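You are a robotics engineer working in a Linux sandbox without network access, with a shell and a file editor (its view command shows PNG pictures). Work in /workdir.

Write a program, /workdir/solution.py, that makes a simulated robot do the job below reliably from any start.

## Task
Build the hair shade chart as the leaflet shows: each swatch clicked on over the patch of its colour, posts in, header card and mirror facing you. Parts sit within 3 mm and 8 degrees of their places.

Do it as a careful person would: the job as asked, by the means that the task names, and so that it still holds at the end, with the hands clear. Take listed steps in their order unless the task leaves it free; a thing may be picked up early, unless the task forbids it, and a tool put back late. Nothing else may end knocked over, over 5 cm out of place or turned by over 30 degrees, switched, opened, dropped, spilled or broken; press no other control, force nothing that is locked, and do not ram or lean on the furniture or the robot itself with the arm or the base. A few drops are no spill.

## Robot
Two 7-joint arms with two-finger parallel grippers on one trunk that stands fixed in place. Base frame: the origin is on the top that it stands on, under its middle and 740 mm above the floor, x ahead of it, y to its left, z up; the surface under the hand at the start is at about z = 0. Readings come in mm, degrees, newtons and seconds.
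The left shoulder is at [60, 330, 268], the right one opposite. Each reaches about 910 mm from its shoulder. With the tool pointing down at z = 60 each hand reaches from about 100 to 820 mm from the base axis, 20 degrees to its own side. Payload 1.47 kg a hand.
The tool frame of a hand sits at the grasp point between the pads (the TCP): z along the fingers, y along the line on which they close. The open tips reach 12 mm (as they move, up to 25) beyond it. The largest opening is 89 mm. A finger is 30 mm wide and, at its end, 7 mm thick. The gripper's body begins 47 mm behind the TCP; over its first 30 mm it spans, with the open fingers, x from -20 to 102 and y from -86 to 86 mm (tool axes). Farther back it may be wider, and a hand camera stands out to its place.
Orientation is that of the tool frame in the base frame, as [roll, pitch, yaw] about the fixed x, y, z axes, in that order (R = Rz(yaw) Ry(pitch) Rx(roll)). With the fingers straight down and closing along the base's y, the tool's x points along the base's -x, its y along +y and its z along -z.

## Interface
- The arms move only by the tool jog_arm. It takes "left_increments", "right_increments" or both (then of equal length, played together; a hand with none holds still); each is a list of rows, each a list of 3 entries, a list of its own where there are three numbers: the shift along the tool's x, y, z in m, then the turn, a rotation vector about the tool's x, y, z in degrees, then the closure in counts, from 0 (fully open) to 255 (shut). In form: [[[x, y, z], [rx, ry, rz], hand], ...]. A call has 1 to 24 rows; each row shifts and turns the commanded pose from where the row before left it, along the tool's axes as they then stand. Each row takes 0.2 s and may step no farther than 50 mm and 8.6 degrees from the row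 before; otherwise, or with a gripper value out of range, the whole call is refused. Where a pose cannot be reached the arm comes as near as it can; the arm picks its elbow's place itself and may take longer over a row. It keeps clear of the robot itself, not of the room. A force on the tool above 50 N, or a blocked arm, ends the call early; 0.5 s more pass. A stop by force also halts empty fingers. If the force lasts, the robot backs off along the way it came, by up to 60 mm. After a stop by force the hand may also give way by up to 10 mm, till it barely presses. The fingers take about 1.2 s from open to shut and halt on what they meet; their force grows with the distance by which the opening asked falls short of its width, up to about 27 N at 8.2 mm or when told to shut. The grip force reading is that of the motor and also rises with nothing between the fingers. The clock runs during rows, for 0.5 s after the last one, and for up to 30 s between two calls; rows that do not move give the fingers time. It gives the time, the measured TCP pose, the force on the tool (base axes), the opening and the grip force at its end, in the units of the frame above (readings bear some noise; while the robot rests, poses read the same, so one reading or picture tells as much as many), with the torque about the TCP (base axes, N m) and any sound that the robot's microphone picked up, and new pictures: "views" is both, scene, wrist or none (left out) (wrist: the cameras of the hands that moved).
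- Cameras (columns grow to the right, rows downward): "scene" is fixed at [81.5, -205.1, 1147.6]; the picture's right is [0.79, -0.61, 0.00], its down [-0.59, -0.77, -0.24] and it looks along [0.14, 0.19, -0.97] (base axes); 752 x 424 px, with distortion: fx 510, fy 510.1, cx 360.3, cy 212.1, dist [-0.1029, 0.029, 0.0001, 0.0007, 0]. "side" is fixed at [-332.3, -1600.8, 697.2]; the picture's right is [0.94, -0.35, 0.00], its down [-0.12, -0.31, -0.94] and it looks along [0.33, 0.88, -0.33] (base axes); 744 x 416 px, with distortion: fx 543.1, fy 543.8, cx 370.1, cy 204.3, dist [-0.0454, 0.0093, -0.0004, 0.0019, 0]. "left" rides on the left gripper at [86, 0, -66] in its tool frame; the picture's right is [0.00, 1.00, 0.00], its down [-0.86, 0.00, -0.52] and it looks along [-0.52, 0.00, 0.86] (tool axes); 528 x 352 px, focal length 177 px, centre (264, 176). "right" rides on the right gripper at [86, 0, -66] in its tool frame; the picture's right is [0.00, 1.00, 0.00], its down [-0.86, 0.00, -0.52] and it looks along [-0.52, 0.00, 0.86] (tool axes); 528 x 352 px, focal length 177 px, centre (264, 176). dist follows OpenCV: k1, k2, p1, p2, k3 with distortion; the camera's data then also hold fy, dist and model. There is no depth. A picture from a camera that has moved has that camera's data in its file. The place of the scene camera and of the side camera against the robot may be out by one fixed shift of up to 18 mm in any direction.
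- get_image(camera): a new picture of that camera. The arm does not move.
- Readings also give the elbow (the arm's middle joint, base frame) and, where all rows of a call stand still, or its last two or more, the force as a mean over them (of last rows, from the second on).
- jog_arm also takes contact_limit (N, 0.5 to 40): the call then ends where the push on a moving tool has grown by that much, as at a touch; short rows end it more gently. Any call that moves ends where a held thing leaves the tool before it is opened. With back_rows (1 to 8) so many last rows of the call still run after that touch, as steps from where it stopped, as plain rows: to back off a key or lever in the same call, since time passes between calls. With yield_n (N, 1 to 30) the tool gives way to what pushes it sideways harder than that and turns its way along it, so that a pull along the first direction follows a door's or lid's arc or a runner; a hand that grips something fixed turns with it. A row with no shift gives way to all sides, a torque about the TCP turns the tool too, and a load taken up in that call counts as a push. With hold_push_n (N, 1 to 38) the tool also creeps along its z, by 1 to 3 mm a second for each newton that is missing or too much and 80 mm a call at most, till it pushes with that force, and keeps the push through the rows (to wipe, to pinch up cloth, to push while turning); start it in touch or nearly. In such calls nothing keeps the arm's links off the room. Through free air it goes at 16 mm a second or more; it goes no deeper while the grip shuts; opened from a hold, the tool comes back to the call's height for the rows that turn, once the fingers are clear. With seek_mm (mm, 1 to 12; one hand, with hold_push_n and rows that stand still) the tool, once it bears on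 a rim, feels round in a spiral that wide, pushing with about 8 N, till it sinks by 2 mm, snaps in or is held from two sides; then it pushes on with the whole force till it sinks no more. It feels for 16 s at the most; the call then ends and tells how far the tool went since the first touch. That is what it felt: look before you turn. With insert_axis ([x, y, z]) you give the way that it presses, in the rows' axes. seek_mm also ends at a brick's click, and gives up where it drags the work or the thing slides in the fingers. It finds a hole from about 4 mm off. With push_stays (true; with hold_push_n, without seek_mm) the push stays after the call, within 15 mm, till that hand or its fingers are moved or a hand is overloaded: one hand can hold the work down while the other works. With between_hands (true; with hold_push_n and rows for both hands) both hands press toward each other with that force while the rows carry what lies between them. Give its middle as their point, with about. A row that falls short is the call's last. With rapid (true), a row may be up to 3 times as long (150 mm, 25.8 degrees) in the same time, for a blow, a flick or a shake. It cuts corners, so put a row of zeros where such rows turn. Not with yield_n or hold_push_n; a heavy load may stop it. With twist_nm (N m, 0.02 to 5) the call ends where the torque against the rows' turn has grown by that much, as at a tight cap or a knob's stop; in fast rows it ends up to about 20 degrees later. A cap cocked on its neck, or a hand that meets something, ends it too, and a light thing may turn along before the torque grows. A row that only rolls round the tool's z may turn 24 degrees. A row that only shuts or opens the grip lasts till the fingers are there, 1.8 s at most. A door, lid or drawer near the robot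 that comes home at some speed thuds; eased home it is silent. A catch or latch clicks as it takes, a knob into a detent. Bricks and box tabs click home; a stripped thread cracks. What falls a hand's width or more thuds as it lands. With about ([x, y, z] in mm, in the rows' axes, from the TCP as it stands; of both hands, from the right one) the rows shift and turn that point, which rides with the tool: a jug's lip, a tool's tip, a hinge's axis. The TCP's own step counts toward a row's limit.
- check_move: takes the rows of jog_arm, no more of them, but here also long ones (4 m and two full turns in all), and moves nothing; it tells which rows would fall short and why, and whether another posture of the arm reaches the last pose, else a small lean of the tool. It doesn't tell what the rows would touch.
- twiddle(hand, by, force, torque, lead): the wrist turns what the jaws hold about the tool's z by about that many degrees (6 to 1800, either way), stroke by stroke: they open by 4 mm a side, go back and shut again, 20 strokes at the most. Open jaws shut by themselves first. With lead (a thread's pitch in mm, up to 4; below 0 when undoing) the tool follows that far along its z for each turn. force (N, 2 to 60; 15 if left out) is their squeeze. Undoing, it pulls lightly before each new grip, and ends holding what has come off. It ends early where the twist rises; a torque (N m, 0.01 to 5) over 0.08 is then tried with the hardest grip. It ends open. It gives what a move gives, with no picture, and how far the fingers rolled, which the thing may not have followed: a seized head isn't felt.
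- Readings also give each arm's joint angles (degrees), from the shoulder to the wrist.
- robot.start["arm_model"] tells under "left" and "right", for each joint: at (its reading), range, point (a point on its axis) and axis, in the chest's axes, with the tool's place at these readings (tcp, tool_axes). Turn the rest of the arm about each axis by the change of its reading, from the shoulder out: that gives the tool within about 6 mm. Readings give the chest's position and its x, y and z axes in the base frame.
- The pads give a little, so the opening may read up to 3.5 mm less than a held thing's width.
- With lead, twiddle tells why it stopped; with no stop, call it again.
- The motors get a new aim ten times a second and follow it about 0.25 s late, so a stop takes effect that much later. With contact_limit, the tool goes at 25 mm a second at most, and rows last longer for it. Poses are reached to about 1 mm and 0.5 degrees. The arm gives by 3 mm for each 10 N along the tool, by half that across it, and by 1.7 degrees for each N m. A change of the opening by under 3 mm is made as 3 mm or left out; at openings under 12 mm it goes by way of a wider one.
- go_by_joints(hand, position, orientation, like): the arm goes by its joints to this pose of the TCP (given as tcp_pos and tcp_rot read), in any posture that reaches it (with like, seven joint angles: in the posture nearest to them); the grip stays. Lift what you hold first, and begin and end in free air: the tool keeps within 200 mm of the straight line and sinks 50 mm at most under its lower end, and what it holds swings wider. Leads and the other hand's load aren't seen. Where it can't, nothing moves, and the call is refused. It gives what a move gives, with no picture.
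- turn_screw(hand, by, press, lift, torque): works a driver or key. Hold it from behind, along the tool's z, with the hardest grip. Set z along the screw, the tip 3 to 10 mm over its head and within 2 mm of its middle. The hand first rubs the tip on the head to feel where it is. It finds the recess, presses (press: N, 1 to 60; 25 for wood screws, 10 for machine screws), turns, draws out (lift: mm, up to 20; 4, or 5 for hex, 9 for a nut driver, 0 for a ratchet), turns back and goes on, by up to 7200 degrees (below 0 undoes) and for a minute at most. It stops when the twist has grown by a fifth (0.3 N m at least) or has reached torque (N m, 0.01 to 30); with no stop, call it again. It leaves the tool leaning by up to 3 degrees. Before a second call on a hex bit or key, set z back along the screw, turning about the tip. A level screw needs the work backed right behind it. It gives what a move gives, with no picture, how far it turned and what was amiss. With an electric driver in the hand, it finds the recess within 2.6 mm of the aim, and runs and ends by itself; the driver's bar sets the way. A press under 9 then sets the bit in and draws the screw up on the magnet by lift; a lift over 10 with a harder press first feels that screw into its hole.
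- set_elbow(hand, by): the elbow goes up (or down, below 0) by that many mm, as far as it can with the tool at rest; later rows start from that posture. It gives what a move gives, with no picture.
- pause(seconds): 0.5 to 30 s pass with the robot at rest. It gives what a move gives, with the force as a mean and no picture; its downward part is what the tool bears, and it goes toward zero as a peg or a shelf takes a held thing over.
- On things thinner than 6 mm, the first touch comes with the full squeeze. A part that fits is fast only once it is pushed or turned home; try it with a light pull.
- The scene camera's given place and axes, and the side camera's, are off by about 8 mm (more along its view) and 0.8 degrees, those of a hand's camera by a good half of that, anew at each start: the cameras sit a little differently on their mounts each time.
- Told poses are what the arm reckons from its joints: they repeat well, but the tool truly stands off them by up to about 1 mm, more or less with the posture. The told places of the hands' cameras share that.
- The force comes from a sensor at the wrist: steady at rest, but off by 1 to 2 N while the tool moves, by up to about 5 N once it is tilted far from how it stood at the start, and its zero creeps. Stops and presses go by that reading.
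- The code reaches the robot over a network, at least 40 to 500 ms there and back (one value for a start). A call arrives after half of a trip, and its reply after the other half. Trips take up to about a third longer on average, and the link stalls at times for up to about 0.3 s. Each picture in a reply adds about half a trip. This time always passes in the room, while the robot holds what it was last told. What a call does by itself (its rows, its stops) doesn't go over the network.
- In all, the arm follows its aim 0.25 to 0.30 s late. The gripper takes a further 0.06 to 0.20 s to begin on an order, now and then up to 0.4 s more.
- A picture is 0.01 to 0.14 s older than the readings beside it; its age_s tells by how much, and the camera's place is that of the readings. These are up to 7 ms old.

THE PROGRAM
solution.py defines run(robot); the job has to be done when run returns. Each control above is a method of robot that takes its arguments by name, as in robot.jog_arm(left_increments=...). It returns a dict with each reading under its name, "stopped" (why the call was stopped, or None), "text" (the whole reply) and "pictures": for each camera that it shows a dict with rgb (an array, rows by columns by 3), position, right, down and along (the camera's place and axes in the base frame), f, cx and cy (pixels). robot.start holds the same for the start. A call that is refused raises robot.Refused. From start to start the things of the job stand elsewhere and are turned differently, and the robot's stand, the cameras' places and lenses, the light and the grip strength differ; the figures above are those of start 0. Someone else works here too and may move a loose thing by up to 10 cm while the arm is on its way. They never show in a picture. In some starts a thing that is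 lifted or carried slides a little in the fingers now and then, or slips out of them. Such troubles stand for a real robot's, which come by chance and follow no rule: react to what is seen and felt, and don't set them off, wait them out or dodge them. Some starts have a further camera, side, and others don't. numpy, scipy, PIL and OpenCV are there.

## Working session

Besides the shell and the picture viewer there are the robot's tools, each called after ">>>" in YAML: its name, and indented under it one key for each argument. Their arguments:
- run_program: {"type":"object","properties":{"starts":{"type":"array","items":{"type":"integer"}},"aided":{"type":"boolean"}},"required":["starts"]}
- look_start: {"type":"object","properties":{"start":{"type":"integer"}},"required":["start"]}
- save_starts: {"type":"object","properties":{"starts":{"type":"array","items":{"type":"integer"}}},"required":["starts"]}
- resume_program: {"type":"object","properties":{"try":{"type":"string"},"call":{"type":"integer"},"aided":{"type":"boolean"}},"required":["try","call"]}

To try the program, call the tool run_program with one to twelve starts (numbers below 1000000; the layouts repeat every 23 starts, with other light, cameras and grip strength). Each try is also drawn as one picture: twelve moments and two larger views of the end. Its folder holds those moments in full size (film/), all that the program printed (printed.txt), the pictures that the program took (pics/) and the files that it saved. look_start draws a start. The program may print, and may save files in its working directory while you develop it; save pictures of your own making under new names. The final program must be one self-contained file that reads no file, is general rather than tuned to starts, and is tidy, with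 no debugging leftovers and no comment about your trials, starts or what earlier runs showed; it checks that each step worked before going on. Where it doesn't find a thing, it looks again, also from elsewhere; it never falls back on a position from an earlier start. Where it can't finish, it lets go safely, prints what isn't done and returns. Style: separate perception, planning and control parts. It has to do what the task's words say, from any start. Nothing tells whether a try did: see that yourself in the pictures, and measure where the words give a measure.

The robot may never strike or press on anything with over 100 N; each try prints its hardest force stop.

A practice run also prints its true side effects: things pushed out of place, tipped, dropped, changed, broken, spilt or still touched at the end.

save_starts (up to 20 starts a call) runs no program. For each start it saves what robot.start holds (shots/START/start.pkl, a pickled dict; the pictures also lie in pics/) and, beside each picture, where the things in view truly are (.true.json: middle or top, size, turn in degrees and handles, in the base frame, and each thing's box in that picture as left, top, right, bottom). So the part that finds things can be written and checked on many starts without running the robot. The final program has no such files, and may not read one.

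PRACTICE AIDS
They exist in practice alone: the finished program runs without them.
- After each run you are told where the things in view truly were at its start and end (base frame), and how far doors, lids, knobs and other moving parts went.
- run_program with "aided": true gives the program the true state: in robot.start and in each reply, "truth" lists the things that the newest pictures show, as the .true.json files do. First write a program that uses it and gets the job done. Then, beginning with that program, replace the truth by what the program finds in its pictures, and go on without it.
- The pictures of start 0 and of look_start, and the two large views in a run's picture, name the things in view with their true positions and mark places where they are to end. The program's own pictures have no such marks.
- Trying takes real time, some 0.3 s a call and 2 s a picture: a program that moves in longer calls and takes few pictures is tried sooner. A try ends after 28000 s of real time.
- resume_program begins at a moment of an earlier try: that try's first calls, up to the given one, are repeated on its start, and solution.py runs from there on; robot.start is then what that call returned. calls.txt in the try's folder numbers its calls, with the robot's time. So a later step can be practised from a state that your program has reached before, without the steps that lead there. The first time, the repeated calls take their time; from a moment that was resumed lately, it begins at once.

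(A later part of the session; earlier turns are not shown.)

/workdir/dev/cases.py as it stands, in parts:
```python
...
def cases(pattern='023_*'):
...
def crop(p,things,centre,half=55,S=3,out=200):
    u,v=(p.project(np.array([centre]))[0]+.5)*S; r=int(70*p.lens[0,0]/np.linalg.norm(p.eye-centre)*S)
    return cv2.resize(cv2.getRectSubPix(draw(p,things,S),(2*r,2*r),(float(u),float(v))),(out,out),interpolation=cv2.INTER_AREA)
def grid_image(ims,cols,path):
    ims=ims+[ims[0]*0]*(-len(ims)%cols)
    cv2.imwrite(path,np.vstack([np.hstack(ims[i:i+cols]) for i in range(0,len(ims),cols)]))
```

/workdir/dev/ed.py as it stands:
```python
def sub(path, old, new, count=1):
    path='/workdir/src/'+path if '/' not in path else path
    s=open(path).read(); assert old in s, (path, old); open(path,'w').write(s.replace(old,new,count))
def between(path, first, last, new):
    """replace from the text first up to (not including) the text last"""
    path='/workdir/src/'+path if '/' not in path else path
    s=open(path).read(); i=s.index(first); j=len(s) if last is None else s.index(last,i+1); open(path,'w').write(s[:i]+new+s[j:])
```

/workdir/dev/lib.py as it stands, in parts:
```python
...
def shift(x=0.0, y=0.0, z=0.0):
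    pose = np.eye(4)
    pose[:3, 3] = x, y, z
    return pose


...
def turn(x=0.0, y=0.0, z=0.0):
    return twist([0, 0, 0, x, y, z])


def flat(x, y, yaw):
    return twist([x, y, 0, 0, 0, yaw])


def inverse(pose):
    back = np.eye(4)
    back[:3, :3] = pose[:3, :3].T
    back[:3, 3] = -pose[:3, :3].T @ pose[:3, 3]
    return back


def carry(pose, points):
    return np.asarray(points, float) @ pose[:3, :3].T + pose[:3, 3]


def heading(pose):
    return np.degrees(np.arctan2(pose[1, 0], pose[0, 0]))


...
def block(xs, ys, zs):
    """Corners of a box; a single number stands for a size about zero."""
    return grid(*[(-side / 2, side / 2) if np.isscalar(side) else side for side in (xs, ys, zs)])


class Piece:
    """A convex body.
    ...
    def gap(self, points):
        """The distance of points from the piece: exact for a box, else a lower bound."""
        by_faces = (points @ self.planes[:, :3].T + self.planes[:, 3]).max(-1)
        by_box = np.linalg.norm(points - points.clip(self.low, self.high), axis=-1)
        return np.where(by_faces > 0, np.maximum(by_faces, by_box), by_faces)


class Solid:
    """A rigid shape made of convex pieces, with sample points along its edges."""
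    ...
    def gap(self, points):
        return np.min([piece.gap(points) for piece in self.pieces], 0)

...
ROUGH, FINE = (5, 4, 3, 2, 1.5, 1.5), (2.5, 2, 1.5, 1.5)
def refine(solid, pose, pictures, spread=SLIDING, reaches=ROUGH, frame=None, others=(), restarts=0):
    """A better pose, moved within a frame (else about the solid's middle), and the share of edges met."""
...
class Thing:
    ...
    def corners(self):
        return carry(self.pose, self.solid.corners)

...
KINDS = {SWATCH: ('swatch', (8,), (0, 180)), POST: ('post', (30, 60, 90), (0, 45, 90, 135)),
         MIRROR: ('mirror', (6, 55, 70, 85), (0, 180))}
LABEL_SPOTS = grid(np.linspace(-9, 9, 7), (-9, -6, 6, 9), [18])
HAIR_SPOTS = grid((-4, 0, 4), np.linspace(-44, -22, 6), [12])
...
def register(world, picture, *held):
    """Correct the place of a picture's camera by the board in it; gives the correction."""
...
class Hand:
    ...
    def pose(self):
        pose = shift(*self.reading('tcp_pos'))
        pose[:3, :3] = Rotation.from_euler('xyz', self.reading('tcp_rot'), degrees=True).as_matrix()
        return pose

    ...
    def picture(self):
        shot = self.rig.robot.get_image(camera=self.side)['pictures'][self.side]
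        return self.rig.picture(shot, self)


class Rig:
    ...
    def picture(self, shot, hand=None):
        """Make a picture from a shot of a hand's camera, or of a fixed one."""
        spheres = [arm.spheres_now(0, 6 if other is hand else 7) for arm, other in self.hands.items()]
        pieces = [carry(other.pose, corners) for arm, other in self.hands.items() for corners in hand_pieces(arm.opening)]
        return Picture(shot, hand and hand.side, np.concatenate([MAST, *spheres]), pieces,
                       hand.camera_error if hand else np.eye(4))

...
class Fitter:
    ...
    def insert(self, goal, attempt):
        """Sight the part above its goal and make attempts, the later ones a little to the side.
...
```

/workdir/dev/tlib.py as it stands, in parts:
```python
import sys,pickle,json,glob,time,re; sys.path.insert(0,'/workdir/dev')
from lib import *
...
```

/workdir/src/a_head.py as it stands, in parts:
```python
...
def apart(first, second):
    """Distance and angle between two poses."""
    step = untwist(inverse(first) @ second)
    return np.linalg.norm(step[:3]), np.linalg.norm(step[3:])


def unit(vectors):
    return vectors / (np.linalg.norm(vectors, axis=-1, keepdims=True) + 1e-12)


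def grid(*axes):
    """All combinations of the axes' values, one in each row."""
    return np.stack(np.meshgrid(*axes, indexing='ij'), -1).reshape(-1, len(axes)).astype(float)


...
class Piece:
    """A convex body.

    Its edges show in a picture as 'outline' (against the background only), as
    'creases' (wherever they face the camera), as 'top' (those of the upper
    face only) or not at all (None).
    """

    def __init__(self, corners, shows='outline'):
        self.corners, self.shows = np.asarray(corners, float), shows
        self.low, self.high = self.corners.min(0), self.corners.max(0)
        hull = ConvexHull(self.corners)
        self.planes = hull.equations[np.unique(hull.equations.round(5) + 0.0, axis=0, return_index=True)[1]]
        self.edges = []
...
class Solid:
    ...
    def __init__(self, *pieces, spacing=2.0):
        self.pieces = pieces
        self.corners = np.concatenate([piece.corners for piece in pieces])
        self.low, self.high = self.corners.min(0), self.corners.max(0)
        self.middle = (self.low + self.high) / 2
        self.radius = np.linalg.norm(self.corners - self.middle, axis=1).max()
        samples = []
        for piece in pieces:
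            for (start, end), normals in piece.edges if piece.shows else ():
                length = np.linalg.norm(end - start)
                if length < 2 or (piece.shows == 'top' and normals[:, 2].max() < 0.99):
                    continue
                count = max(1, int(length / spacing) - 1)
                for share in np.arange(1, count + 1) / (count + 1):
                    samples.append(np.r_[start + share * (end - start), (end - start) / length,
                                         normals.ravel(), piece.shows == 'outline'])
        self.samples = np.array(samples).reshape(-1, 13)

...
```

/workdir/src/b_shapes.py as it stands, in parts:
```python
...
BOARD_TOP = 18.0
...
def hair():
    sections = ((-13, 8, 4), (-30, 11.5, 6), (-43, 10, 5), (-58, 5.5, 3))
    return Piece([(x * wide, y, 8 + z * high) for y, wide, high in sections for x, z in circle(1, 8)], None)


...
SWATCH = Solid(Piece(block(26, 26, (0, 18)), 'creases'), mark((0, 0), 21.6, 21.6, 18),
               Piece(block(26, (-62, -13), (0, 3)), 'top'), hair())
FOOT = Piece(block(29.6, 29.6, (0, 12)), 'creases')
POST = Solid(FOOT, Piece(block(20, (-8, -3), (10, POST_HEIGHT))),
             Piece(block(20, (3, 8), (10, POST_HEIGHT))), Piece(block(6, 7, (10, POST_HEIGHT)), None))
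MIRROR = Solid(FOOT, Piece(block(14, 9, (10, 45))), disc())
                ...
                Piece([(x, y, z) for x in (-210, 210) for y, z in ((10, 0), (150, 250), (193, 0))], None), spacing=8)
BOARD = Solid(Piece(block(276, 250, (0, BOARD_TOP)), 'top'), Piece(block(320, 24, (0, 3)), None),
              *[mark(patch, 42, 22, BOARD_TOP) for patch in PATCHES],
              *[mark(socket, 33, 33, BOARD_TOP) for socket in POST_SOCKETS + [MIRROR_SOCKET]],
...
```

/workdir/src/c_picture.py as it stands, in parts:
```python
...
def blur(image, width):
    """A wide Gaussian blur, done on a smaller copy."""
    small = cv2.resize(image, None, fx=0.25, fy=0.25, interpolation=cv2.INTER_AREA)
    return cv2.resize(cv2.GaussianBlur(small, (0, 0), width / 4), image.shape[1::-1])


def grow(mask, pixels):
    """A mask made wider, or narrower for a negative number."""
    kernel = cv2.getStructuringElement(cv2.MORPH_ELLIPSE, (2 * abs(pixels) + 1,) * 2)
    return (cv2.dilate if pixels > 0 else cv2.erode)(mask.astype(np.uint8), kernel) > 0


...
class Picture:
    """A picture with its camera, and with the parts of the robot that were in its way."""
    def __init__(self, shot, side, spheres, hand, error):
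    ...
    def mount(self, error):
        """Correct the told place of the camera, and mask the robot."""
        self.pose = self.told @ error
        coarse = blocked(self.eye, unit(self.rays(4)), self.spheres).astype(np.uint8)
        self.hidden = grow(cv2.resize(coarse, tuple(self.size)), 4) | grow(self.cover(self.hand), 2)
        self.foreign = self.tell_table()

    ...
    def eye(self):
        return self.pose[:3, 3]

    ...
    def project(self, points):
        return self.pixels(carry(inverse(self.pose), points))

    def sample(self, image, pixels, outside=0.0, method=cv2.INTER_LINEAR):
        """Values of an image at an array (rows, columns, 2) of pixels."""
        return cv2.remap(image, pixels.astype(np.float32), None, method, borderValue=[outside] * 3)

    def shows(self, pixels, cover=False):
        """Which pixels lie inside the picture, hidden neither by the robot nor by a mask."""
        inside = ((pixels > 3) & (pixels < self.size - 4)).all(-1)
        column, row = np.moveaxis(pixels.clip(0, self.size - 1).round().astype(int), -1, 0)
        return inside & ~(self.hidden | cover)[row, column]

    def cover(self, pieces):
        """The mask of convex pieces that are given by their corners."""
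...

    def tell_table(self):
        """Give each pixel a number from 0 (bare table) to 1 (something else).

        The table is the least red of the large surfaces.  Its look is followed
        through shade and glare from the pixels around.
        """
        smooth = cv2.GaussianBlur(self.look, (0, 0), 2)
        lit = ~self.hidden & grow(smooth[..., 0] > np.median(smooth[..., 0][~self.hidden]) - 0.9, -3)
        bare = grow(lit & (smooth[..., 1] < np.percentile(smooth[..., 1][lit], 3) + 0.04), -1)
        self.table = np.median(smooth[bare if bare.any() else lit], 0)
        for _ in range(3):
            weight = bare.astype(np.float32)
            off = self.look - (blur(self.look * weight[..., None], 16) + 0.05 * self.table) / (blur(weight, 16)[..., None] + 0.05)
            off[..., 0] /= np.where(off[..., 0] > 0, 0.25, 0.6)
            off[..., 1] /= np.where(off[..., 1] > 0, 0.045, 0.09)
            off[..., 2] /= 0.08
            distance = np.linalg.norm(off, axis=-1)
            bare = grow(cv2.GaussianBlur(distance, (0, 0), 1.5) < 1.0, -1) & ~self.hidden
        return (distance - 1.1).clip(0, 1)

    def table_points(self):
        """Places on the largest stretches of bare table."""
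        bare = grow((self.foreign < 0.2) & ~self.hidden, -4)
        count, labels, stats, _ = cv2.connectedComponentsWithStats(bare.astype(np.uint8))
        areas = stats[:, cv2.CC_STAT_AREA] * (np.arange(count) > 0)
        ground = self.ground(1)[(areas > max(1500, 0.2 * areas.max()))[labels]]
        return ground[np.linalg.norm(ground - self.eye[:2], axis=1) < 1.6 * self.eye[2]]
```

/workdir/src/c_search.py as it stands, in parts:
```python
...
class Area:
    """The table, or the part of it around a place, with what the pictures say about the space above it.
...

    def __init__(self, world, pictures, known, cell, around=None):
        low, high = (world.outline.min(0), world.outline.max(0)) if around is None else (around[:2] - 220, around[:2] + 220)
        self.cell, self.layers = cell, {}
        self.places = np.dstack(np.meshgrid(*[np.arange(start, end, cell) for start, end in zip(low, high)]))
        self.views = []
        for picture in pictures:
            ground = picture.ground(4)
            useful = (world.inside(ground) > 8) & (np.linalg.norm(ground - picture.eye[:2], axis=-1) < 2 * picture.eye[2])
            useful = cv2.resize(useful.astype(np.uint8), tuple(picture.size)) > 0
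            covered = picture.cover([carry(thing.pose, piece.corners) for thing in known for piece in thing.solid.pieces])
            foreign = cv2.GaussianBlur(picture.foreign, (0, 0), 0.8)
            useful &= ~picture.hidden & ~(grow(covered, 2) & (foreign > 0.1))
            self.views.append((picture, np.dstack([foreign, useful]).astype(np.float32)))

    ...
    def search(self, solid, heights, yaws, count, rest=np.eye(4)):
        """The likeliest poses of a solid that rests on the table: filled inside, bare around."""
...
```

View /workdir/v/drops.png

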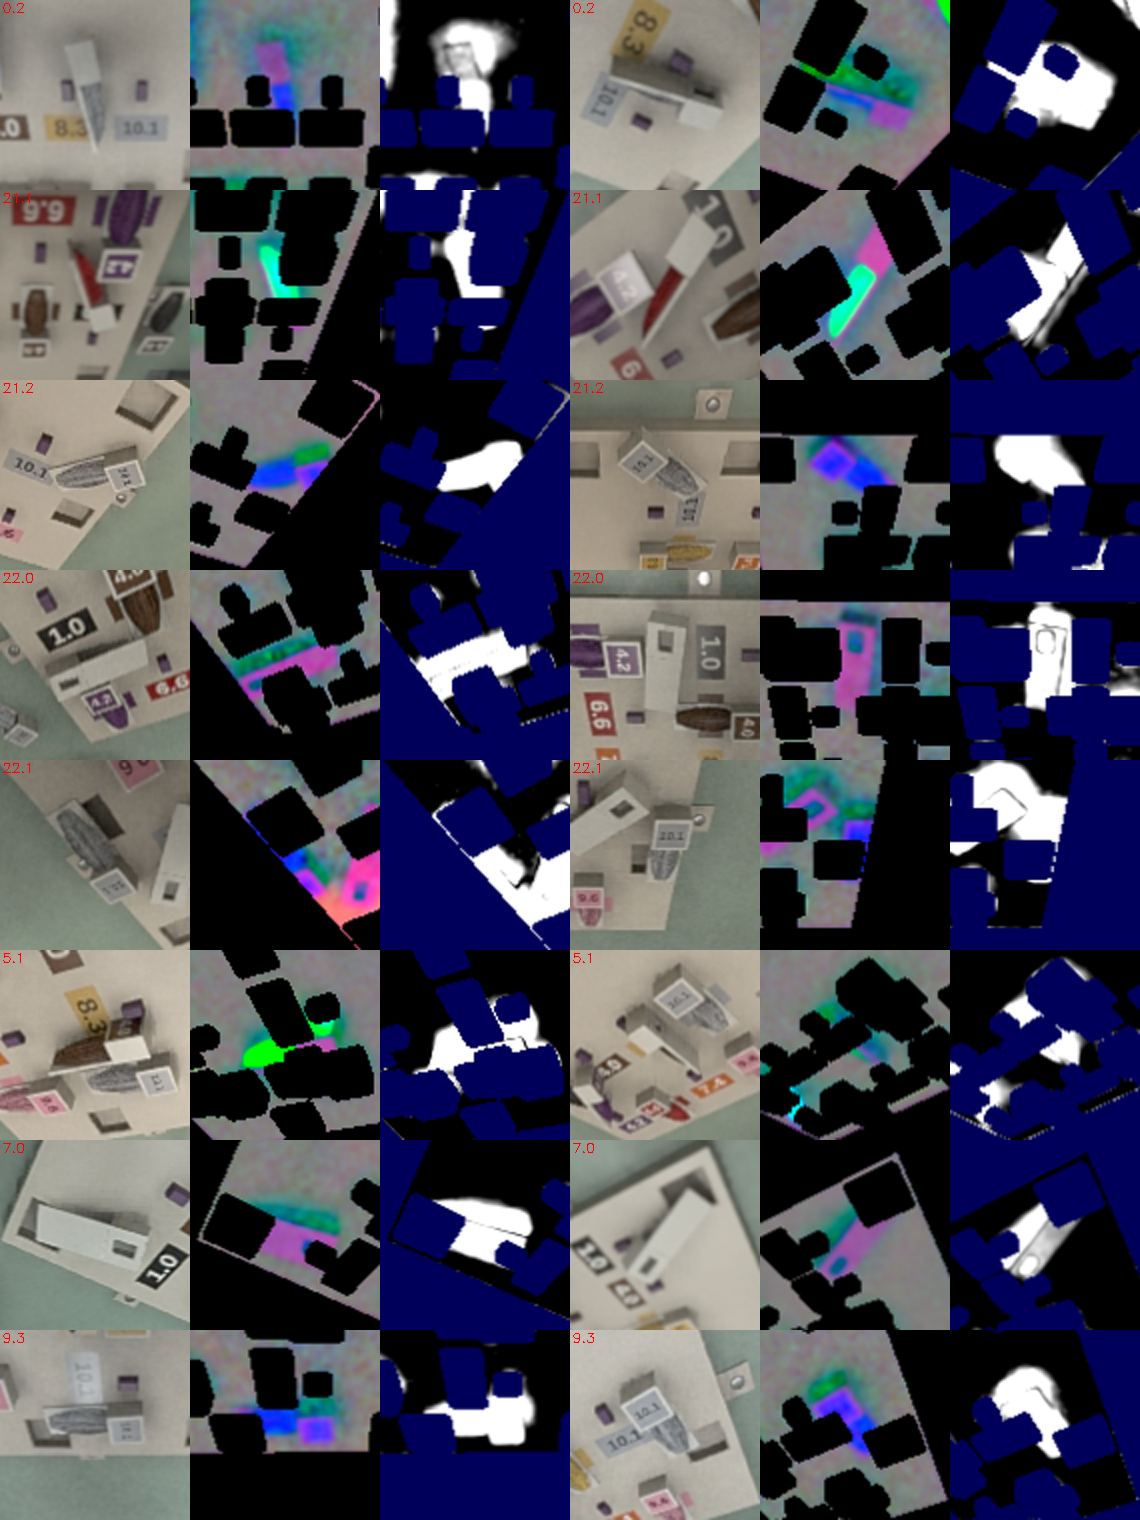

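```bash
cd /workdir && cat > /tmp/e.py <<'EOF'
import sys; sys.path.insert(0,'/workdir/dev')
from ed import *
between('c_picture.py','    def tell_table(self):','    def table_points(self):','''    def stand_out(self, bare, region, below, above):
        """Give each pixel a number from 0 (like a surface, of which some bare pixels are known) to 1 (something else).

        The surface's look is followed through shade and glare over a region.  A
        pixel's look may fall below it or rise above it by so much.
        """
        usual = np.median(self.look[bare], 0)
        for _ in range(3):
            weight = bare.astype(np.float32)
            off = self.look - (blur(self.look * weight[..., None], 16) + 0.05 * usual) / (blur(weight, 16)[..., None] + 0.05)
            distance = np.linalg.norm(off / np.where(off > 0, above, below), axis=-1).astype(np.float32)
            bare = grow(cv2.GaussianBlur(distance, (0, 0), 1.5) < 1.0, -1) & region
        return (distance - 1.1).clip(0, 1)

    def tell_table(self):
        """Find the table, the least red of the large surfaces, and how foreign to it each pixel is."""
        smooth = cv2.GaussianBlur(self.look, (0, 0), 2)
        lit = ~self.hidden & grow(smooth[..., 0] > np.median(smooth[..., 0][~self.hidden]) - 0.9, -3)
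        bare = grow(lit & (smooth[..., 1] < np.percentile(smooth[..., 1][lit], 3) + 0.04), -1)
        bare = bare if bare.any() else lit
        self.table = np.median(smooth[bare], 0)
        self.foreign = self.stand_out(bare, ~self.hidden, (0.6, 0.09, 0.08), (0.25, 0.045, 0.08))

    def unexplained(self, things):
        """How foreign each pixel is to the table, or to the board's top, and where the known things account for that."""
        pieces = [(thing, piece, carry(thing.pose, piece.corners)) for thing in things for piece in thing.solid.pieces]
        covered = grow(self.cover([corners for _, _, corners in pieces]), 2)
        top = self.cover([carry(thing.pose, SLAB.corners[1::2]) for thing, piece, _ in pieces if piece is SLAB])
        marked = self.cover([corners for _, piece, corners in pieces if piece not in (SLAB, EARS)])
        region = grow(top, -2) & ~grow(marked, 2) & ~self.hidden
        if region.sum() < 200:
            return self.foreign, covered
        bare = region & (np.abs(self.look - np.median(self.look[region], 0)) < (0.4, 0.06, 0.06)).all(-1)
        on_board = self.stand_out(bare, region, (0.6, 0.02, 0.06), (0.2, 0.06, 0.025))
        return np.where(grow(top, -2), on_board, self.foreign), covered & ~region

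''')
sub('c_picture.py',"self.foreign = self.tell_table()","self.tell_table()")
sub('b_shapes.py',"BOARD = Solid(Piece(block(276, 250, (0, BOARD_TOP)), 'top'), Piece(block(320, 24, (0, 3)), None),\n              *[mark",
"SLAB, EARS = Piece(block(276, 250, (0, BOARD_TOP)), 'top'), Piece(block(320, 24, (0, 3)), None)\nBOARD = Solid(SLAB, EARS, *[mark")
sub('c_search.py','''            covered = picture.cover([carry(thing.pose, piece.corners) for thing in known for piece in thing.solid.pieces])
            foreign = cv2.GaussianBlur(picture.foreign, (0, 0), 0.8)
            useful &= ~picture.hidden & ~(grow(covered, 2) & (foreign > 0.1))
''','''            foreign, covered = picture.unexplained(known)
            foreign = cv2.GaussianBlur(foreign, (0, 0), 0.8)
            useful &= ~picture.hidden & ~(covered & (foreign > 0.1))
''')
EOF
python /tmp/e.py && dev/build.sh dev/tail_log.py && cat > dev/t_fallen.py <<'EOF'
from cases import *
from multiprocessing import Pool
def resting(solid, tilt):
    return shift(z=-carry(tilt, solid.corners)[:, 2].min()) @ tilt
RESTS = {SWATCH: [resting(SWATCH, t) for t in (np.eye(4), turn(y=90), turn(y=-90), turn(x=13) @ turn(y=180))],
         POST: [resting(POST, t) for t in (np.eye(4), turn(x=94), turn(x=93) @ turn(z=90))],
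         MIRROR: [resting(MIRROR, t) for t in (np.eye(4), turn(x=-83), turn(z=180) @ turn(x=118))]}
def coarse(c):
    w,lost=c['world'],c['lost']; P=[Picture(*a) for a in c['args']]
    for p in P: register(w,p)
    area=Area(w,P,w.things,3,lost.pose[:3,3]); s=lost.solid; out=[]
    rest=RESTS[s][s is not SWATCH]
    for level in (0,18):
        out+=[(sc,T) for sc,T in area.search(s,[level+(2.5 if s is SWATCH else 11)],range(0,360,10),3,shift(z=level)@rest)]
    out.sort(key=lambda o:-o[0]); t=np.array(c['true']['centre'])
    return c['id'],c['key'],int(t[2]),[(round(float(sc),2),int(T[2,3]),int(np.linalg.norm(carry(T,s.middle)[:2]-t[:2]))) for sc,T in out[:5]]
if __name__=='__main__':
    for r in Pool(4).imap(coarse,cases()): print(*r)
EOF
nproc; cd dev && python t_fallen.py 2>&1 | tail -60
```

```text
2
multiprocessing.pool.RemoteTraceback: 
"""
Traceback (most recent call last):
  File "/workdir/dev/t_fallen.py", line 12, in coarse
    rest=RESTS[s][s is not SWATCH]
         ~~~~~^^^
KeyError: <lib.Solid object at 0x7f824b72e5f0>
"""

The above exception was the direct cause of the following exception:

Traceback (most recent call last):
  File "/workdir/dev/t_fallen.py", line 18, in <module>
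    for r in Pool(4).imap(coarse,cases()): print(*r)
             ~~~~~~~~~~~~^^^^^^^^^^^^^^^^
KeyError: <lib.Solid object at 0x7f824b797c50>
```

```bash
cd /workdir/dev && cat >> cases.py <<'EOF'
ALL=[]
def _one(a): return a[0](ALL[a[1]])
def each(f,ids=None):
    from multiprocessing import Pool
    cv2.setNumThreads(1)
    ALL[:]=[c for c in cases() if not ids or c['id'] in ids or c['key'] in ids]
    with Pool(2) as pool: yield from pool.imap(_one,[(f,i) for i in range(len(ALL))])
EOF
sed -i 's/Pool(4).imap(coarse,cases())/each(coarse)/' t_fallen.py && OMP_NUM_THREADS=1 OPENBLAS_NUM_THREADS=1 python t_fallen.py 2>&1 | tail -60
```

```text
0.0 gold 33 [(0.29, 0, 12), (0.27, 18, 8), (0.26, 0, 14), (0.23, 0, 15), (0.22, 18, 106)]
0.1 brown 31 [(0.55, 17, 7), (0.46, 0, 9), (0.43, 18, 17), (0.42, 0, 17), (0.39, 17, 31)]
0.2 silver 31 [(0.58, 17, 83), (0.43, 18, 10), (0.43, 0, 89), (0.43, 18, 94), (0.38, 0, 21)]
0.3 black 13 [(0.68, 0, 4), (0.64, 18, 4), (0.62, 18, 148), (0.53, 0, 157), (0.51, 0, 25)]
0.4 post 70 [(0.71, 15, 122), (0.61, 15, 88), (0.61, 33, 118), (0.6, 33, 32), (0.59, 33, 38)]
0.5 post 12 [(0.79, 15, 7), (0.66, 33, 4), (0.48, 33, 274), (0.47, 15, 27), (0.47, 33, 267)]
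0.6 mirror 15 [(0.7, 14, 2), (0.63, 32, 10), (0.6, 32, 38), (0.59, 32, 23), (0.58, 14, 45)]
14.0 orange 27 [(0.42, 17, 0), (0.41, 0, 9), (0.35, 0, 29), (0.32, 0, 23), (0.29, 18, 22)]
14.1 pink 13 [(0.77, 18, 2), (0.7, 0, 5), (0.59, 0, 27), (0.55, 18, 23), (0.42, 0, 19)]
14.2 red 22 [(0.68, 0, 4), (0.68, 18, 12), (0.54, 0, 20), (0.54, 18, 12), (0.48, 0, 26)]
14.3 purple 29 [(0.61, 0, 74), (0.58, 18, 66), (0.52, 0, 34), (0.51, 0, 96), (0.43, 18, 28)]
14.4 post 27 [(0.83, 33, 1), (0.8, 15, 2), (0.67, 15, 58), (0.61, 15, 85), (0.6, 33, 29)]
14.5 mirror 33 [(0.64, 32, 32), (0.61, 14, 83), (0.61, 14, 147), (0.61, 14, 108), (0.6, 32, 109)]
18.0 black 9 [(0.9, 0, 2), (0.73, 17, 5), (0.57, 0, 21), (0.55, 18, 26), (0.51, 0, 26)]
18.1 orange 13 [(0.78, 18, 6), (0.72, 0, 8), (0.61, 0, 31), (0.52, 18, 30), (0.52, 18, 16)]
18.2 purple 9 [(0.92, 0, 0), (0.87, 0, 213), (0.78, 17, 4), (0.77, 17, 208), (0.62, 18, 286)]
18.3 post 12 [(0.85, 33, 8), (0.79, 15, 1), (0.71, 15, 157), (0.63, 15, 31), (0.61, 33, 330)]
18.4 mirror 24 [(0.72, 14, 3), (0.72, 32, 3), (0.62, 32, 193), (0.62, 32, 216), (0.62, 14, 205)]
21.0 black 13 [(0.77, 0, 3), (0.74, 18, 9), (0.62, 0, 25), (0.52, 18, 25), (0.38, 18, 19)]
21.1 red 31 [(0.72, 18, 90), (0.69, 0, 99), (0.63, 0, 116), (0.45, 18, 112), (0.41, 18, 73)]
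21.2 silver 27 [(0.74, 18, 2), (0.55, 0, 5), (0.52, 18, 20), (0.49, 0, 17), (0.49, 18, 26)]
21.3 pink 27 [(0.71, 18, 59), (0.68, 18, 220), (0.65, 0, 236), (0.59, 0, 43), (0.58, 18, 33)]
21.4 post 12 [(0.74, 33, 9), (0.72, 15, 2), (0.66, 15, 46), (0.6, 15, 30), (0.6, 33, 52)]
21.5 post 30 [(0.91, 33, 0), (0.77, 15, 2), (0.76, 33, 110), (0.71, 15, 114), (0.63, 33, 107)]
21.6 mirror 10 [(0.71, 14, 3), (0.67, 32, 5), (0.65, 32, 78), (0.65, 32, 125), (0.59, 14, 86)]
22.0 black 24 [(0.56, 0, 11), (0.49, 18, 3), (0.44, 0, 25), (0.43, 18, 171), (0.38, 0, 182)]
22.1 silver 27 [(0.52, 0, 226), (0.47, 0, 11), (0.46, 0, 34), (0.45, 18, 34), (0.44, 17, 3)]
22.2 red 27 [(0.64, 0, 91), (0.63, 18, 79), (0.59, 0, 67), (0.58, 17, 4), (0.54, 0, 11)]
22.3 post 13 [(0.84, 15, 2), (0.77, 33, 1), (0.67, 15, 31), (0.65, 15, 192), (0.57, 33, 31)]
22.4 post 13 [(0.92, 15, 0), (0.85, 33, 0), (0.64, 15, 29), (0.6, 15, 30), (0.55, 33, 30)]
22.5 mirror 10 [(0.69, 14, 3), (0.63, 32, 273), (0.61, 32, 186), (0.61, 32, 12), (0.6, 14, 182)]
5.0 purple 33 [(0.34, 18, 6), (0.33, 0, 23), (0.28, 0, 134), (0.26, 0, 7), (0.25, 18, 139)]
5.1 brown 31 [(0.37, 0, 31), (0.29, 18, 8), (0.29, 18, 99), (0.27, 0, 26), (0.27, 0, 119)]
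5.2 gold 27 [(0.42, 18, 2), (0.41, 0, 7), (0.32, 18, 65), (0.3, 0, 16), (0.3, 0, 73)]
5.3 post 12 [(0.89, 15, 2), (0.87, 33, 4), (0.65, 15, 30), (0.62, 15, 27), (0.62, 33, 33)]
5.4 post 12 [(0.87, 33, 3), (0.87, 15, 1), (0.63, 15, 29), (0.62, 15, 29), (0.6, 33, 28)]
5.5 mirror 24 [(0.6, 14, 88), (0.58, 14, 70), (0.53, 32, 4), (0.52, 14, 5), (0.48, 32, 62)]
7.0 black 25 [(0.45, 18, 2), (0.35, 17, 32), (0.35, 18, 22), (0.35, 0, 2), (0.34, 0, 26)]
7.1 red 6 [(0.9, 0, 2), (0.82, 18, 3), (0.58, 0, 24), (0.58, 0, 24), (0.51, 18, 27)]
7.2 brown 27 [(0.53, 17, 4), (0.52, 17, 40), (0.5, 0, 1), (0.47, 0, 24), (0.46, 18, 23)]
7.3 pink 27 [(0.93, 0, 85), (0.84, 18, 81), (0.63, 0, 98), (0.57, 0, 75), (0.55, 18, 97)]
7.4 post 52 [(0.62, 33, 28), (0.59, 15, 35), (0.56, 33, 153), (0.55, 15, 134), (0.53, 33, 36)]
7.5 post 13 [(0.9, 15, 1), (0.84, 33, 1), (0.66, 15, 30), (0.62, 15, 28), (0.6, 33, 285)]
7.6 mirror 33 [(0.68, 14, 144), (0.66, 14, 101), (0.65, 14, 131), (0.63, 32, 131), (0.62, 32, 101)]
9.0 orange 15 [(0.74, 18, 5), (0.7, 0, 3), (0.48, 18, 27), (0.46, 0, 22), (0.44, 0, 26)]
9.1 black 27 [(0.73, 0, 139), (0.67, 18, 128), (0.59, 18, 2), (0.57, 0, 1), (0.53, 0, 151)]
9.2 brown 37 [(0.77, 0, 140), (0.65, 18, 131), (0.6, 0, 57), (0.59, 18, 55), (0.53, 0, 147)]
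9.3 silver 27 [(0.77, 0, 195), (0.67, 18, 184), (0.65, 18, 1), (0.61, 0, 7), (0.55, 0, 186)]
9.4 post 52 [(0.63, 33, 37), (0.6, 15, 36), (0.56, 33, 33), (0.55, 15, 37), (0.53, 15, 165)]
9.5 post 12 [(0.9, 33, 2), (0.88, 15, 1), (0.65, 33, 85), (0.6, 15, 31), (0.59, 15, 28)]
9.6 mirror 15 [(0.7, 32, 100), (0.65, 14, 279), (0.64, 14, 100), (0.64, 14, 102), (0.61, 32, 136)]
```

```bash
cd /workdir/dev && cat > t_fallen.py <<'EOF'
from cases import *
from multiprocessing import Pool
def resting(solid, tilt):
    return shift(z=-carry(tilt, solid.corners)[:, 2].min()) @ tilt
RESTS = {SWATCH: [resting(SWATCH, t) for t in (np.eye(4), turn(y=90), turn(y=-90), turn(x=13) @ turn(y=180))],
         POST: [resting(POST, t) for t in (np.eye(4), turn(x=94), turn(x=93) @ turn(z=90))],
         MIRROR: [resting(MIRROR, t) for t in (np.eye(4), turn(x=-83), turn(z=180) @ turn(x=118))]}
TUMBLED=(6,6,5,8,8,12)
def find_fallen(world,pictures,part,log):
    solid=part.solid; area=Area(world,pictures,world.things,3,part.pose[:3,3]); rests=RESTS[solid]
    others=[t for t in world.things if t is not world.board and t.solid.radius>70]
    seeds=[]
    for level in (0,BOARD_TOP):
        lying=rests[solid is not SWATCH]
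        for score,pose in area.search(solid,[level+(2.5 if solid is SWATCH else 11)],range(0,360,10),3,shift(z=level)@lying):
            place=flat(*carry(pose,solid.middle)[:2],heading(pose@inverse(lying)))@shift(z=level)
            for rest in rests[solid is not SWATCH:]:
                for yaw in (0,180):
                    seeds.append((score,place@turn(z=yaw)@shift(*-carry(rest,solid.middle)[:2])@rest))
        if solid is not SWATCH:
            for score,pose in area.search(solid,np.add(KINDS[solid][1],level),range(0,45 if solid is POST else 360,15),2,shift(z=level)):
                seeds+=[(score,pose@turn(z=yaw)) for yaw in KINDS[solid][2]]
    best=max(s for s,_ in seeds)
    fits=[(score,*refine(solid,pose,pictures,TUMBLED,ROUGH,others=others)) for score,pose in seeds if score>best-.35]
    def free(pose):
        m=carry(pose,solid.middle)
        return all(t.solid.gap(carry(inverse(t.pose),m))>3 for t in world.things)
    fits=sorted([f for f in fits if free(f[1])],key=lambda f:-f[0]-2*f[2])[:5]
    fits=[(score,*refine(solid,pose,pictures,TUMBLED,ROUGH[1:],others=others,restarts=8)) for score,pose,met in fits]
    fits=sorted([f for f in fits if free(f[1])],key=lambda f:-f[0]-2*f[2])
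    log+=fits
    return fits[0][1] if fits else None
MID={SWATCH:(0,-24.5,9),POST:(0,0,52),MIRROR:(0,5.5,47)}
def errs(s,T,t): return int(np.linalg.norm(carry(T,MID[s])-t['centre'])),int(np.degrees(np.arccos(T[2,2].clip(-1,1)))-t.get('tilt',0))
def one(start):
    cv2.setNumThreads(1); known=[]; out=[]
    for c in cases(f'023_start{start}'):
        w,lost,t=c['world'],c['lost'],c['true']; P=[Picture(*a) for a in c['args']]; w.things+=known; t0=time.time()
        for p in P: register(w,p)
        log=[]; T=find_fallen(w,P,lost,log); s=lost.solid
        e=errs(s,T,t) if T is not None else (99,99); ok=e[0]<5 and abs(e[1])<12
        ims=[crop(p,[(s,T)] if T is not None else [],np.array(t['centre'],float),out=170) for p in P]
        cv2.putText(ims[0],c['id'],(2,12),0,.45,(0,0,255),1)
        out.append((ok,f"{c['id']} {c['key']} tilt {t.get('tilt',0)} {'ok' if ok else 'BAD'} {time.time()-t0:.0f}s "+' '.join(f"({a:.2f} {m:.2f} e{errs(s,U,t)})" for a,U,m in log[:4]),ims))
        known.append(Thing('old',s,T) if ok else Thing('old',Solid(Piece(block(60,60,26)+t['centre'],None)),np.eye(4)))
    return out
if __name__=='__main__':
    bad=[]; n=0
    for out in Pool(2).imap(one,sys.argv[1:] or [0,5,7,9,14,18,21,22]):
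        for ok,text,ims in out:
            n+=ok
            if not ok or len(sys.argv)>1: print(text,flush=True); bad+=ims
    print('ok',n); grid_image(bad,9,'/workdir/v/drops.png')
EOF
time OMP_NUM_THREADS=1 OPENBLAS_NUM_THREADS=1 python t_fallen.py 2>&1 | tail -60
```

```text
5.2 gold tilt 0 BAD 3s (0.42 0.80 e(0, 178)) (0.42 0.79 e(0, 1)) (0.42 0.63 e(3, 86)) (0.42 0.62 e(2, 91))
7.2 brown tilt 0 BAD 3s (0.54 0.72 e(1, 171)) (0.54 0.69 e(0, 1)) (0.52 0.67 e(1, 170)) (0.54 0.54 e(11, 85))
9.2 brown tilt 16 BAD 3s (0.32 0.67 e(150, 91)) (0.30 0.68 e(20, 81)) (0.30 0.64 e(21, 54)) (0.30 0.63 e(22, 88))
14.5 mirror tilt 83 BAD 3s (0.58 0.44 e(38, -2)) (0.58 0.43 e(39, 33)) (0.58 0.42 e(29, 1)) (0.58 0.41 e(32, 42))
21.3 pink tilt 0 BAD 2s (0.43 0.88 e(1, 178)) (0.43 0.87 e(1, 0)) (0.43 0.72 e(1, 99)) (0.43 0.71 e(20, 173))
ok 46
real	1m5.135s
user	2m6.390s
sys	0m0.340s
```

View /workdir/v/drops.png

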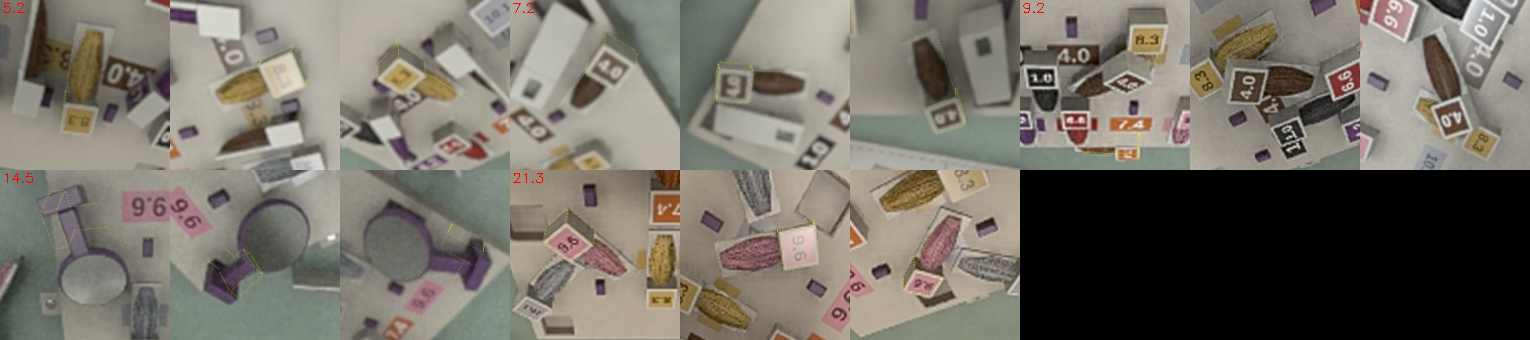

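```bash
cd /workdir && cat > /tmp/e.py <<'EOF'
import sys; sys.path.insert(0,'/workdir/dev')
from ed import *
sub('a_head.py','''    'creases' (wherever they face the camera), as 'top' (those of the upper
    face only) or not at all (None).''','''    'creases' (wherever they face the camera), as 'top' (those of the upper
    face), as 'bottom' (those of the lower face, from below) or not at all (None).''')
between('a_head.py','''                length = np.linalg.norm(end - start)''','''                count = max(1''','''                length = np.linalg.norm(end - start)
                if piece.shows == 'bottom':
                    normals = normals[normals[:, 2] < -0.99].repeat(2, 0)
                if length < 2 or not len(normals) or (piece.shows == 'top' and normals[:, 2].max() < 0.99):
                    continue
''')
sub('b_shapes.py',"""               Piece(block(26, (-62, -13), (0, 3)), 'top'), hair())""",
"""               Piece(block(26, (-62, -13), (0, 3)), 'top'), hair(),
               Piece(block(26, (-62, -13), (0, 1)), 'bottom'), Piece(block(8.4, 14.4, (-0.05, 1)), 'bottom'))""")
sub('c_picture.py','''    def unexplained(self, things):''','''    def likeness(self, colour):
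        """How much each pixel looks like a colour that is given against the table's, from 0 to 1."""
        return np.exp(-(((self.look - self.table - colour) / (0.6, 0.2, 0.2)) ** 2).sum(-1)).astype(np.float32)

    def unexplained(self, things):''')
sub('c_search.py','def __init__(self, world, pictures, known, cell, around=None):','def __init__(self, world, pictures, known, cell, around=None, colour=None):')
sub('c_search.py','''            foreign = cv2.GaussianBlur(foreign, (0, 0), 0.8)
''','''            foreign = cv2.GaussianBlur(foreign, (0, 0), 0.8)
            if colour is not None:
                covered &= picture.likeness(colour) < 0.4
''')
sub('/workdir/dev/t_fallen.py',"3,part.pose[:3,3])","3,part.pose[:3,3],part.colour)")
sub('/workdir/dev/t_fallen.py',"def find_fallen(",'''UNDER=grid((-8,0,8),np.linspace(-56,-18,6),[0])
def paint(part,pose,pictures):
    if part.solid is not SWATCH: return 0
    out=0
    for spots,sign in ((np.r_[LABEL_SPOTS,HAIR_SPOTS],1),(UNDER,-1)):
        likes=[]
        for p in pictures:
            eye=carry(inverse(pose),p.eye); pix=p.project(carry(pose,spots))
            shown=p.shows(pix)&(sign*unit(eye-spots)[:,2]>.3)
            if shown.any(): likes+=list(p.sample(p.likeness(part.colour),pix[shown][None])[0])
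        out+=sign*np.mean(likes) if likes else 0
    return out
def find_fallen(''')
sub('/workdir/dev/t_fallen.py',"key=lambda f:-f[0]-2*f[2])","key=lambda f:-f[0]-2*f[2]-.5*paint(part,f[1],pictures))",2)
sub('/workdir/dev/t_fallen.py',"{a:.2f} {m:.2f} e","{a:.2f} {m:.2f} {paint(lost,U,P):.2f} e")
sub('/workdir/dev/t_fallen.py',"if not ok or len(sys.argv)>1: print(text,flush=True); bad+=ims","print(text,flush=True)\n            if not ok or len(sys.argv)>1: bad+=ims")
sub('/workdir/dev/t_fallen.py',"log[:4]","log[:1]+[f for f in log if apart(f[1],T)[1]>20 or apart(f[1],T)[0]>10][:1]")
EOF
python /tmp/e.py && dev/build.sh dev/tail_log.py && cd dev && OMP_NUM_THREADS=1 OPENBLAS_NUM_THREADS=1 python t_fallen.py 2>&1 | tail -60
```

```text
0.0 gold tilt 90 BAD 3s (0.32 0.74 0.16 e(2, -12)) (0.32 0.55 0.28 e(8, -14))
0.1 brown tilt 7 ok 3s (0.56 0.77 0.48 e(1, 0)) (0.56 0.57 0.29 e(10, 77))
0.2 silver tilt 90 ok 3s (0.62 0.84 0.23 e(1, -1)) (0.59 0.55 0.90 e(35, -14))
0.3 black tilt 90 BAD 2s (0.68 0.57 0.73 e(8, 0)) (0.68 0.51 0.71 e(3, -9))
0.4 post tilt 0 ok 2s (0.78 0.87 0.00 e(0, 0)) (0.78 0.83 0.00 e(0, 1))
0.5 post tilt 94 ok 2s (0.80 0.88 0.00 e(1, 0)) (0.80 0.87 0.00 e(1, 0))
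0.6 mirror tilt 83 ok 2s (0.70 0.89 0.00 e(1, 0)) (0.70 0.40 0.00 e(3, 31))
5.0 purple tilt 90 ok 3s (0.34 0.63 -0.06 e(4, 1)) (0.34 0.58 -0.01 e(8, 14))
5.1 brown tilt 90 BAD 3s (0.31 0.63 0.25 e(5, -20)) (0.31 0.51 0.35 e(16, -25))
5.2 gold tilt 0 ok 3s (0.49 0.80 0.37 e(0, 1)) (0.49 0.58 0.45 e(5, 81))
5.3 post tilt 94 ok 2s (0.89 0.93 0.00 e(0, 0)) (0.89 0.80 0.00 e(2, -1))
5.4 post tilt 94 ok 2s (0.87 0.88 0.00 e(1, 0)) (0.87 0.87 0.00 e(1, 0))
5.5 mirror tilt 71 ok 3s (0.46 0.77 0.00 e(1, 0)) (0.60 0.49 0.00 e(3, 46))
7.0 black tilt 160 BAD 2s (0.48 0.14 0.35 e(109, -70)) (0.48 0.11 0.29 e(110, -155))
7.1 red tilt 168 ok 3s (0.90 0.85 -0.00 e(0, 0)) (0.90 0.66 0.00 e(6, -166))
7.2 brown tilt 0 ok 3s (0.53 0.69 0.58 e(0, 1)) (0.53 0.47 0.39 e(5, 14))
7.3 pink tilt 0 ok 4s (0.64 0.82 0.75 e(0, 0)) (0.64 0.61 0.51 e(1, 20))
7.4 post tilt 0 ok 2s (0.73 0.95 0.00 e(0, 0)) (0.73 0.88 0.00 e(1, 0))
7.5 post tilt 93 ok 2s (0.90 0.90 0.00 e(0, 0)) (0.90 0.73 0.00 e(0, 0))
7.6 mirror tilt 83 ok 3s (0.57 0.78 0.00 e(1, 0)) (0.57 0.49 0.00 e(4, 35))
9.0 orange tilt 78 ok 4s (0.70 0.83 0.14 e(0, -3)) (0.74 0.66 0.05 e(11, -74))
9.1 black tilt 0 ok 3s (0.64 0.85 0.59 e(0, 0)) (0.64 0.63 0.44 e(5, 18))
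9.2 brown tilt 16 BAD 3s (0.30 0.65 0.25 e(31, -13)) (0.30 0.67 0.14 e(32, -5))
9.3 silver tilt 0 ok 4s (0.73 0.86 0.88 e(0, 0)) (0.73 0.69 0.71 e(2, 82))
9.4 post tilt 0 ok 2s (0.85 0.93 0.00 e(0, 0)) (0.85 0.76 0.00 e(0, 0))
9.5 post tilt 94 ok 2s (0.88 0.96 0.00 e(1, 0)) (0.90 0.77 0.00 e(4, -1))
9.6 mirror tilt 124 BAD 3s (0.67 0.52 0.00 e(105, -34)) (0.58 0.57 0.00 e(163, -7))
14.0 orange tilt 0 ok 4s (0.45 0.82 0.36 e(0, 0)) (0.45 0.64 -0.10 e(5, 166))
14.1 pink tilt 90 ok 4s (0.70 0.79 0.36 e(0, 0)) (0.77 0.69 0.29 e(8, -27))
14.2 red tilt 21 BAD 4s (0.63 0.69 -0.05 e(8, 124)) (0.63 0.62 0.09 e(9, 4))
14.3 purple tilt 3 ok 4s (0.45 0.83 0.40 e(0, 0)) (0.45 0.64 0.14 e(9, 85))
14.4 post tilt 76 BAD 3s (0.82 0.65 0.00 e(1, 27)) (0.82 0.65 0.00 e(3, 26))
14.5 mirror tilt 83 BAD 3s (0.57 0.43 0.00 e(32, 39)) (0.57 0.43 0.00 e(29, 1))
18.0 black tilt 0 ok 2s (0.89 0.93 0.66 e(0, 0)) (0.89 0.68 0.50 e(9, 90))
18.1 orange tilt 90 ok 3s (0.73 0.79 0.07 e(0, -1)) (0.78 0.50 0.08 e(24, -25))
18.2 purple tilt 0 ok 2s (0.92 0.91 0.33 e(0, 0)) (0.92 0.72 0.07 e(2, 93))
18.3 post tilt 94 ok 2s (0.80 0.86 0.00 e(0, 0)) (0.80 0.80 0.00 e(0, 0))
18.4 mirror tilt 71 ok 2s (0.72 0.92 0.00 e(0, 1)) (0.72 0.58 0.00 e(2, 45))
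21.0 black tilt 6 ok 3s (0.87 0.93 0.39 e(1, 0)) (0.87 0.69 0.33 e(6, 86))
21.1 red tilt 90 BAD 3s (0.30 0.60 -0.00 e(11, 2)) (0.30 0.56 0.00 e(19, -6))
21.2 silver tilt 0 ok 3s (0.72 0.92 0.89 e(1, 0)) (0.72 0.65 0.82 e(2, 13))
21.3 pink tilt 0 ok 4s (0.69 0.87 0.65 e(1, 0)) (0.69 0.70 0.50 e(7, 91))
21.4 post tilt 94 ok 3s (0.70 0.88 0.00 e(1, 0)) (0.70 0.83 0.00 e(1, 0))
21.5 post tilt 95 ok 2s (0.92 0.83 0.00 e(1, 0)) (0.92 0.59 0.00 e(3, -2))
21.6 mirror tilt 118 ok 3s (0.71 0.86 0.00 e(0, 0)) (0.71 0.55 0.00 e(2, -41))
22.0 black tilt 168 BAD 2s (0.49 0.18 0.35 e(184, -159)) (0.49 0.15 0.34 e(195, -160))
22.1 silver tilt 0 ok 4s (0.86 0.88 0.91 e(0, 0)) (0.69 0.62 0.71 e(62, 5))
22.2 red tilt 0 ok 4s (0.59 0.88 0.29 e(0, 0)) (0.45 0.87 -0.00 e(102, 168))
22.3 post tilt 93 ok 2s (0.85 0.91 0.00 e(1, 0)) (0.85 0.72 0.00 e(4, 1))
22.4 post tilt 93 ok 2s (0.92 0.92 0.00 e(0, 0)) (0.92 0.91 0.00 e(2, 0))
22.5 mirror tilt 118 ok 3s (0.69 0.93 0.00 e(1, 0)) (0.69 0.61 0.00 e(4, -43))
ok 40
```

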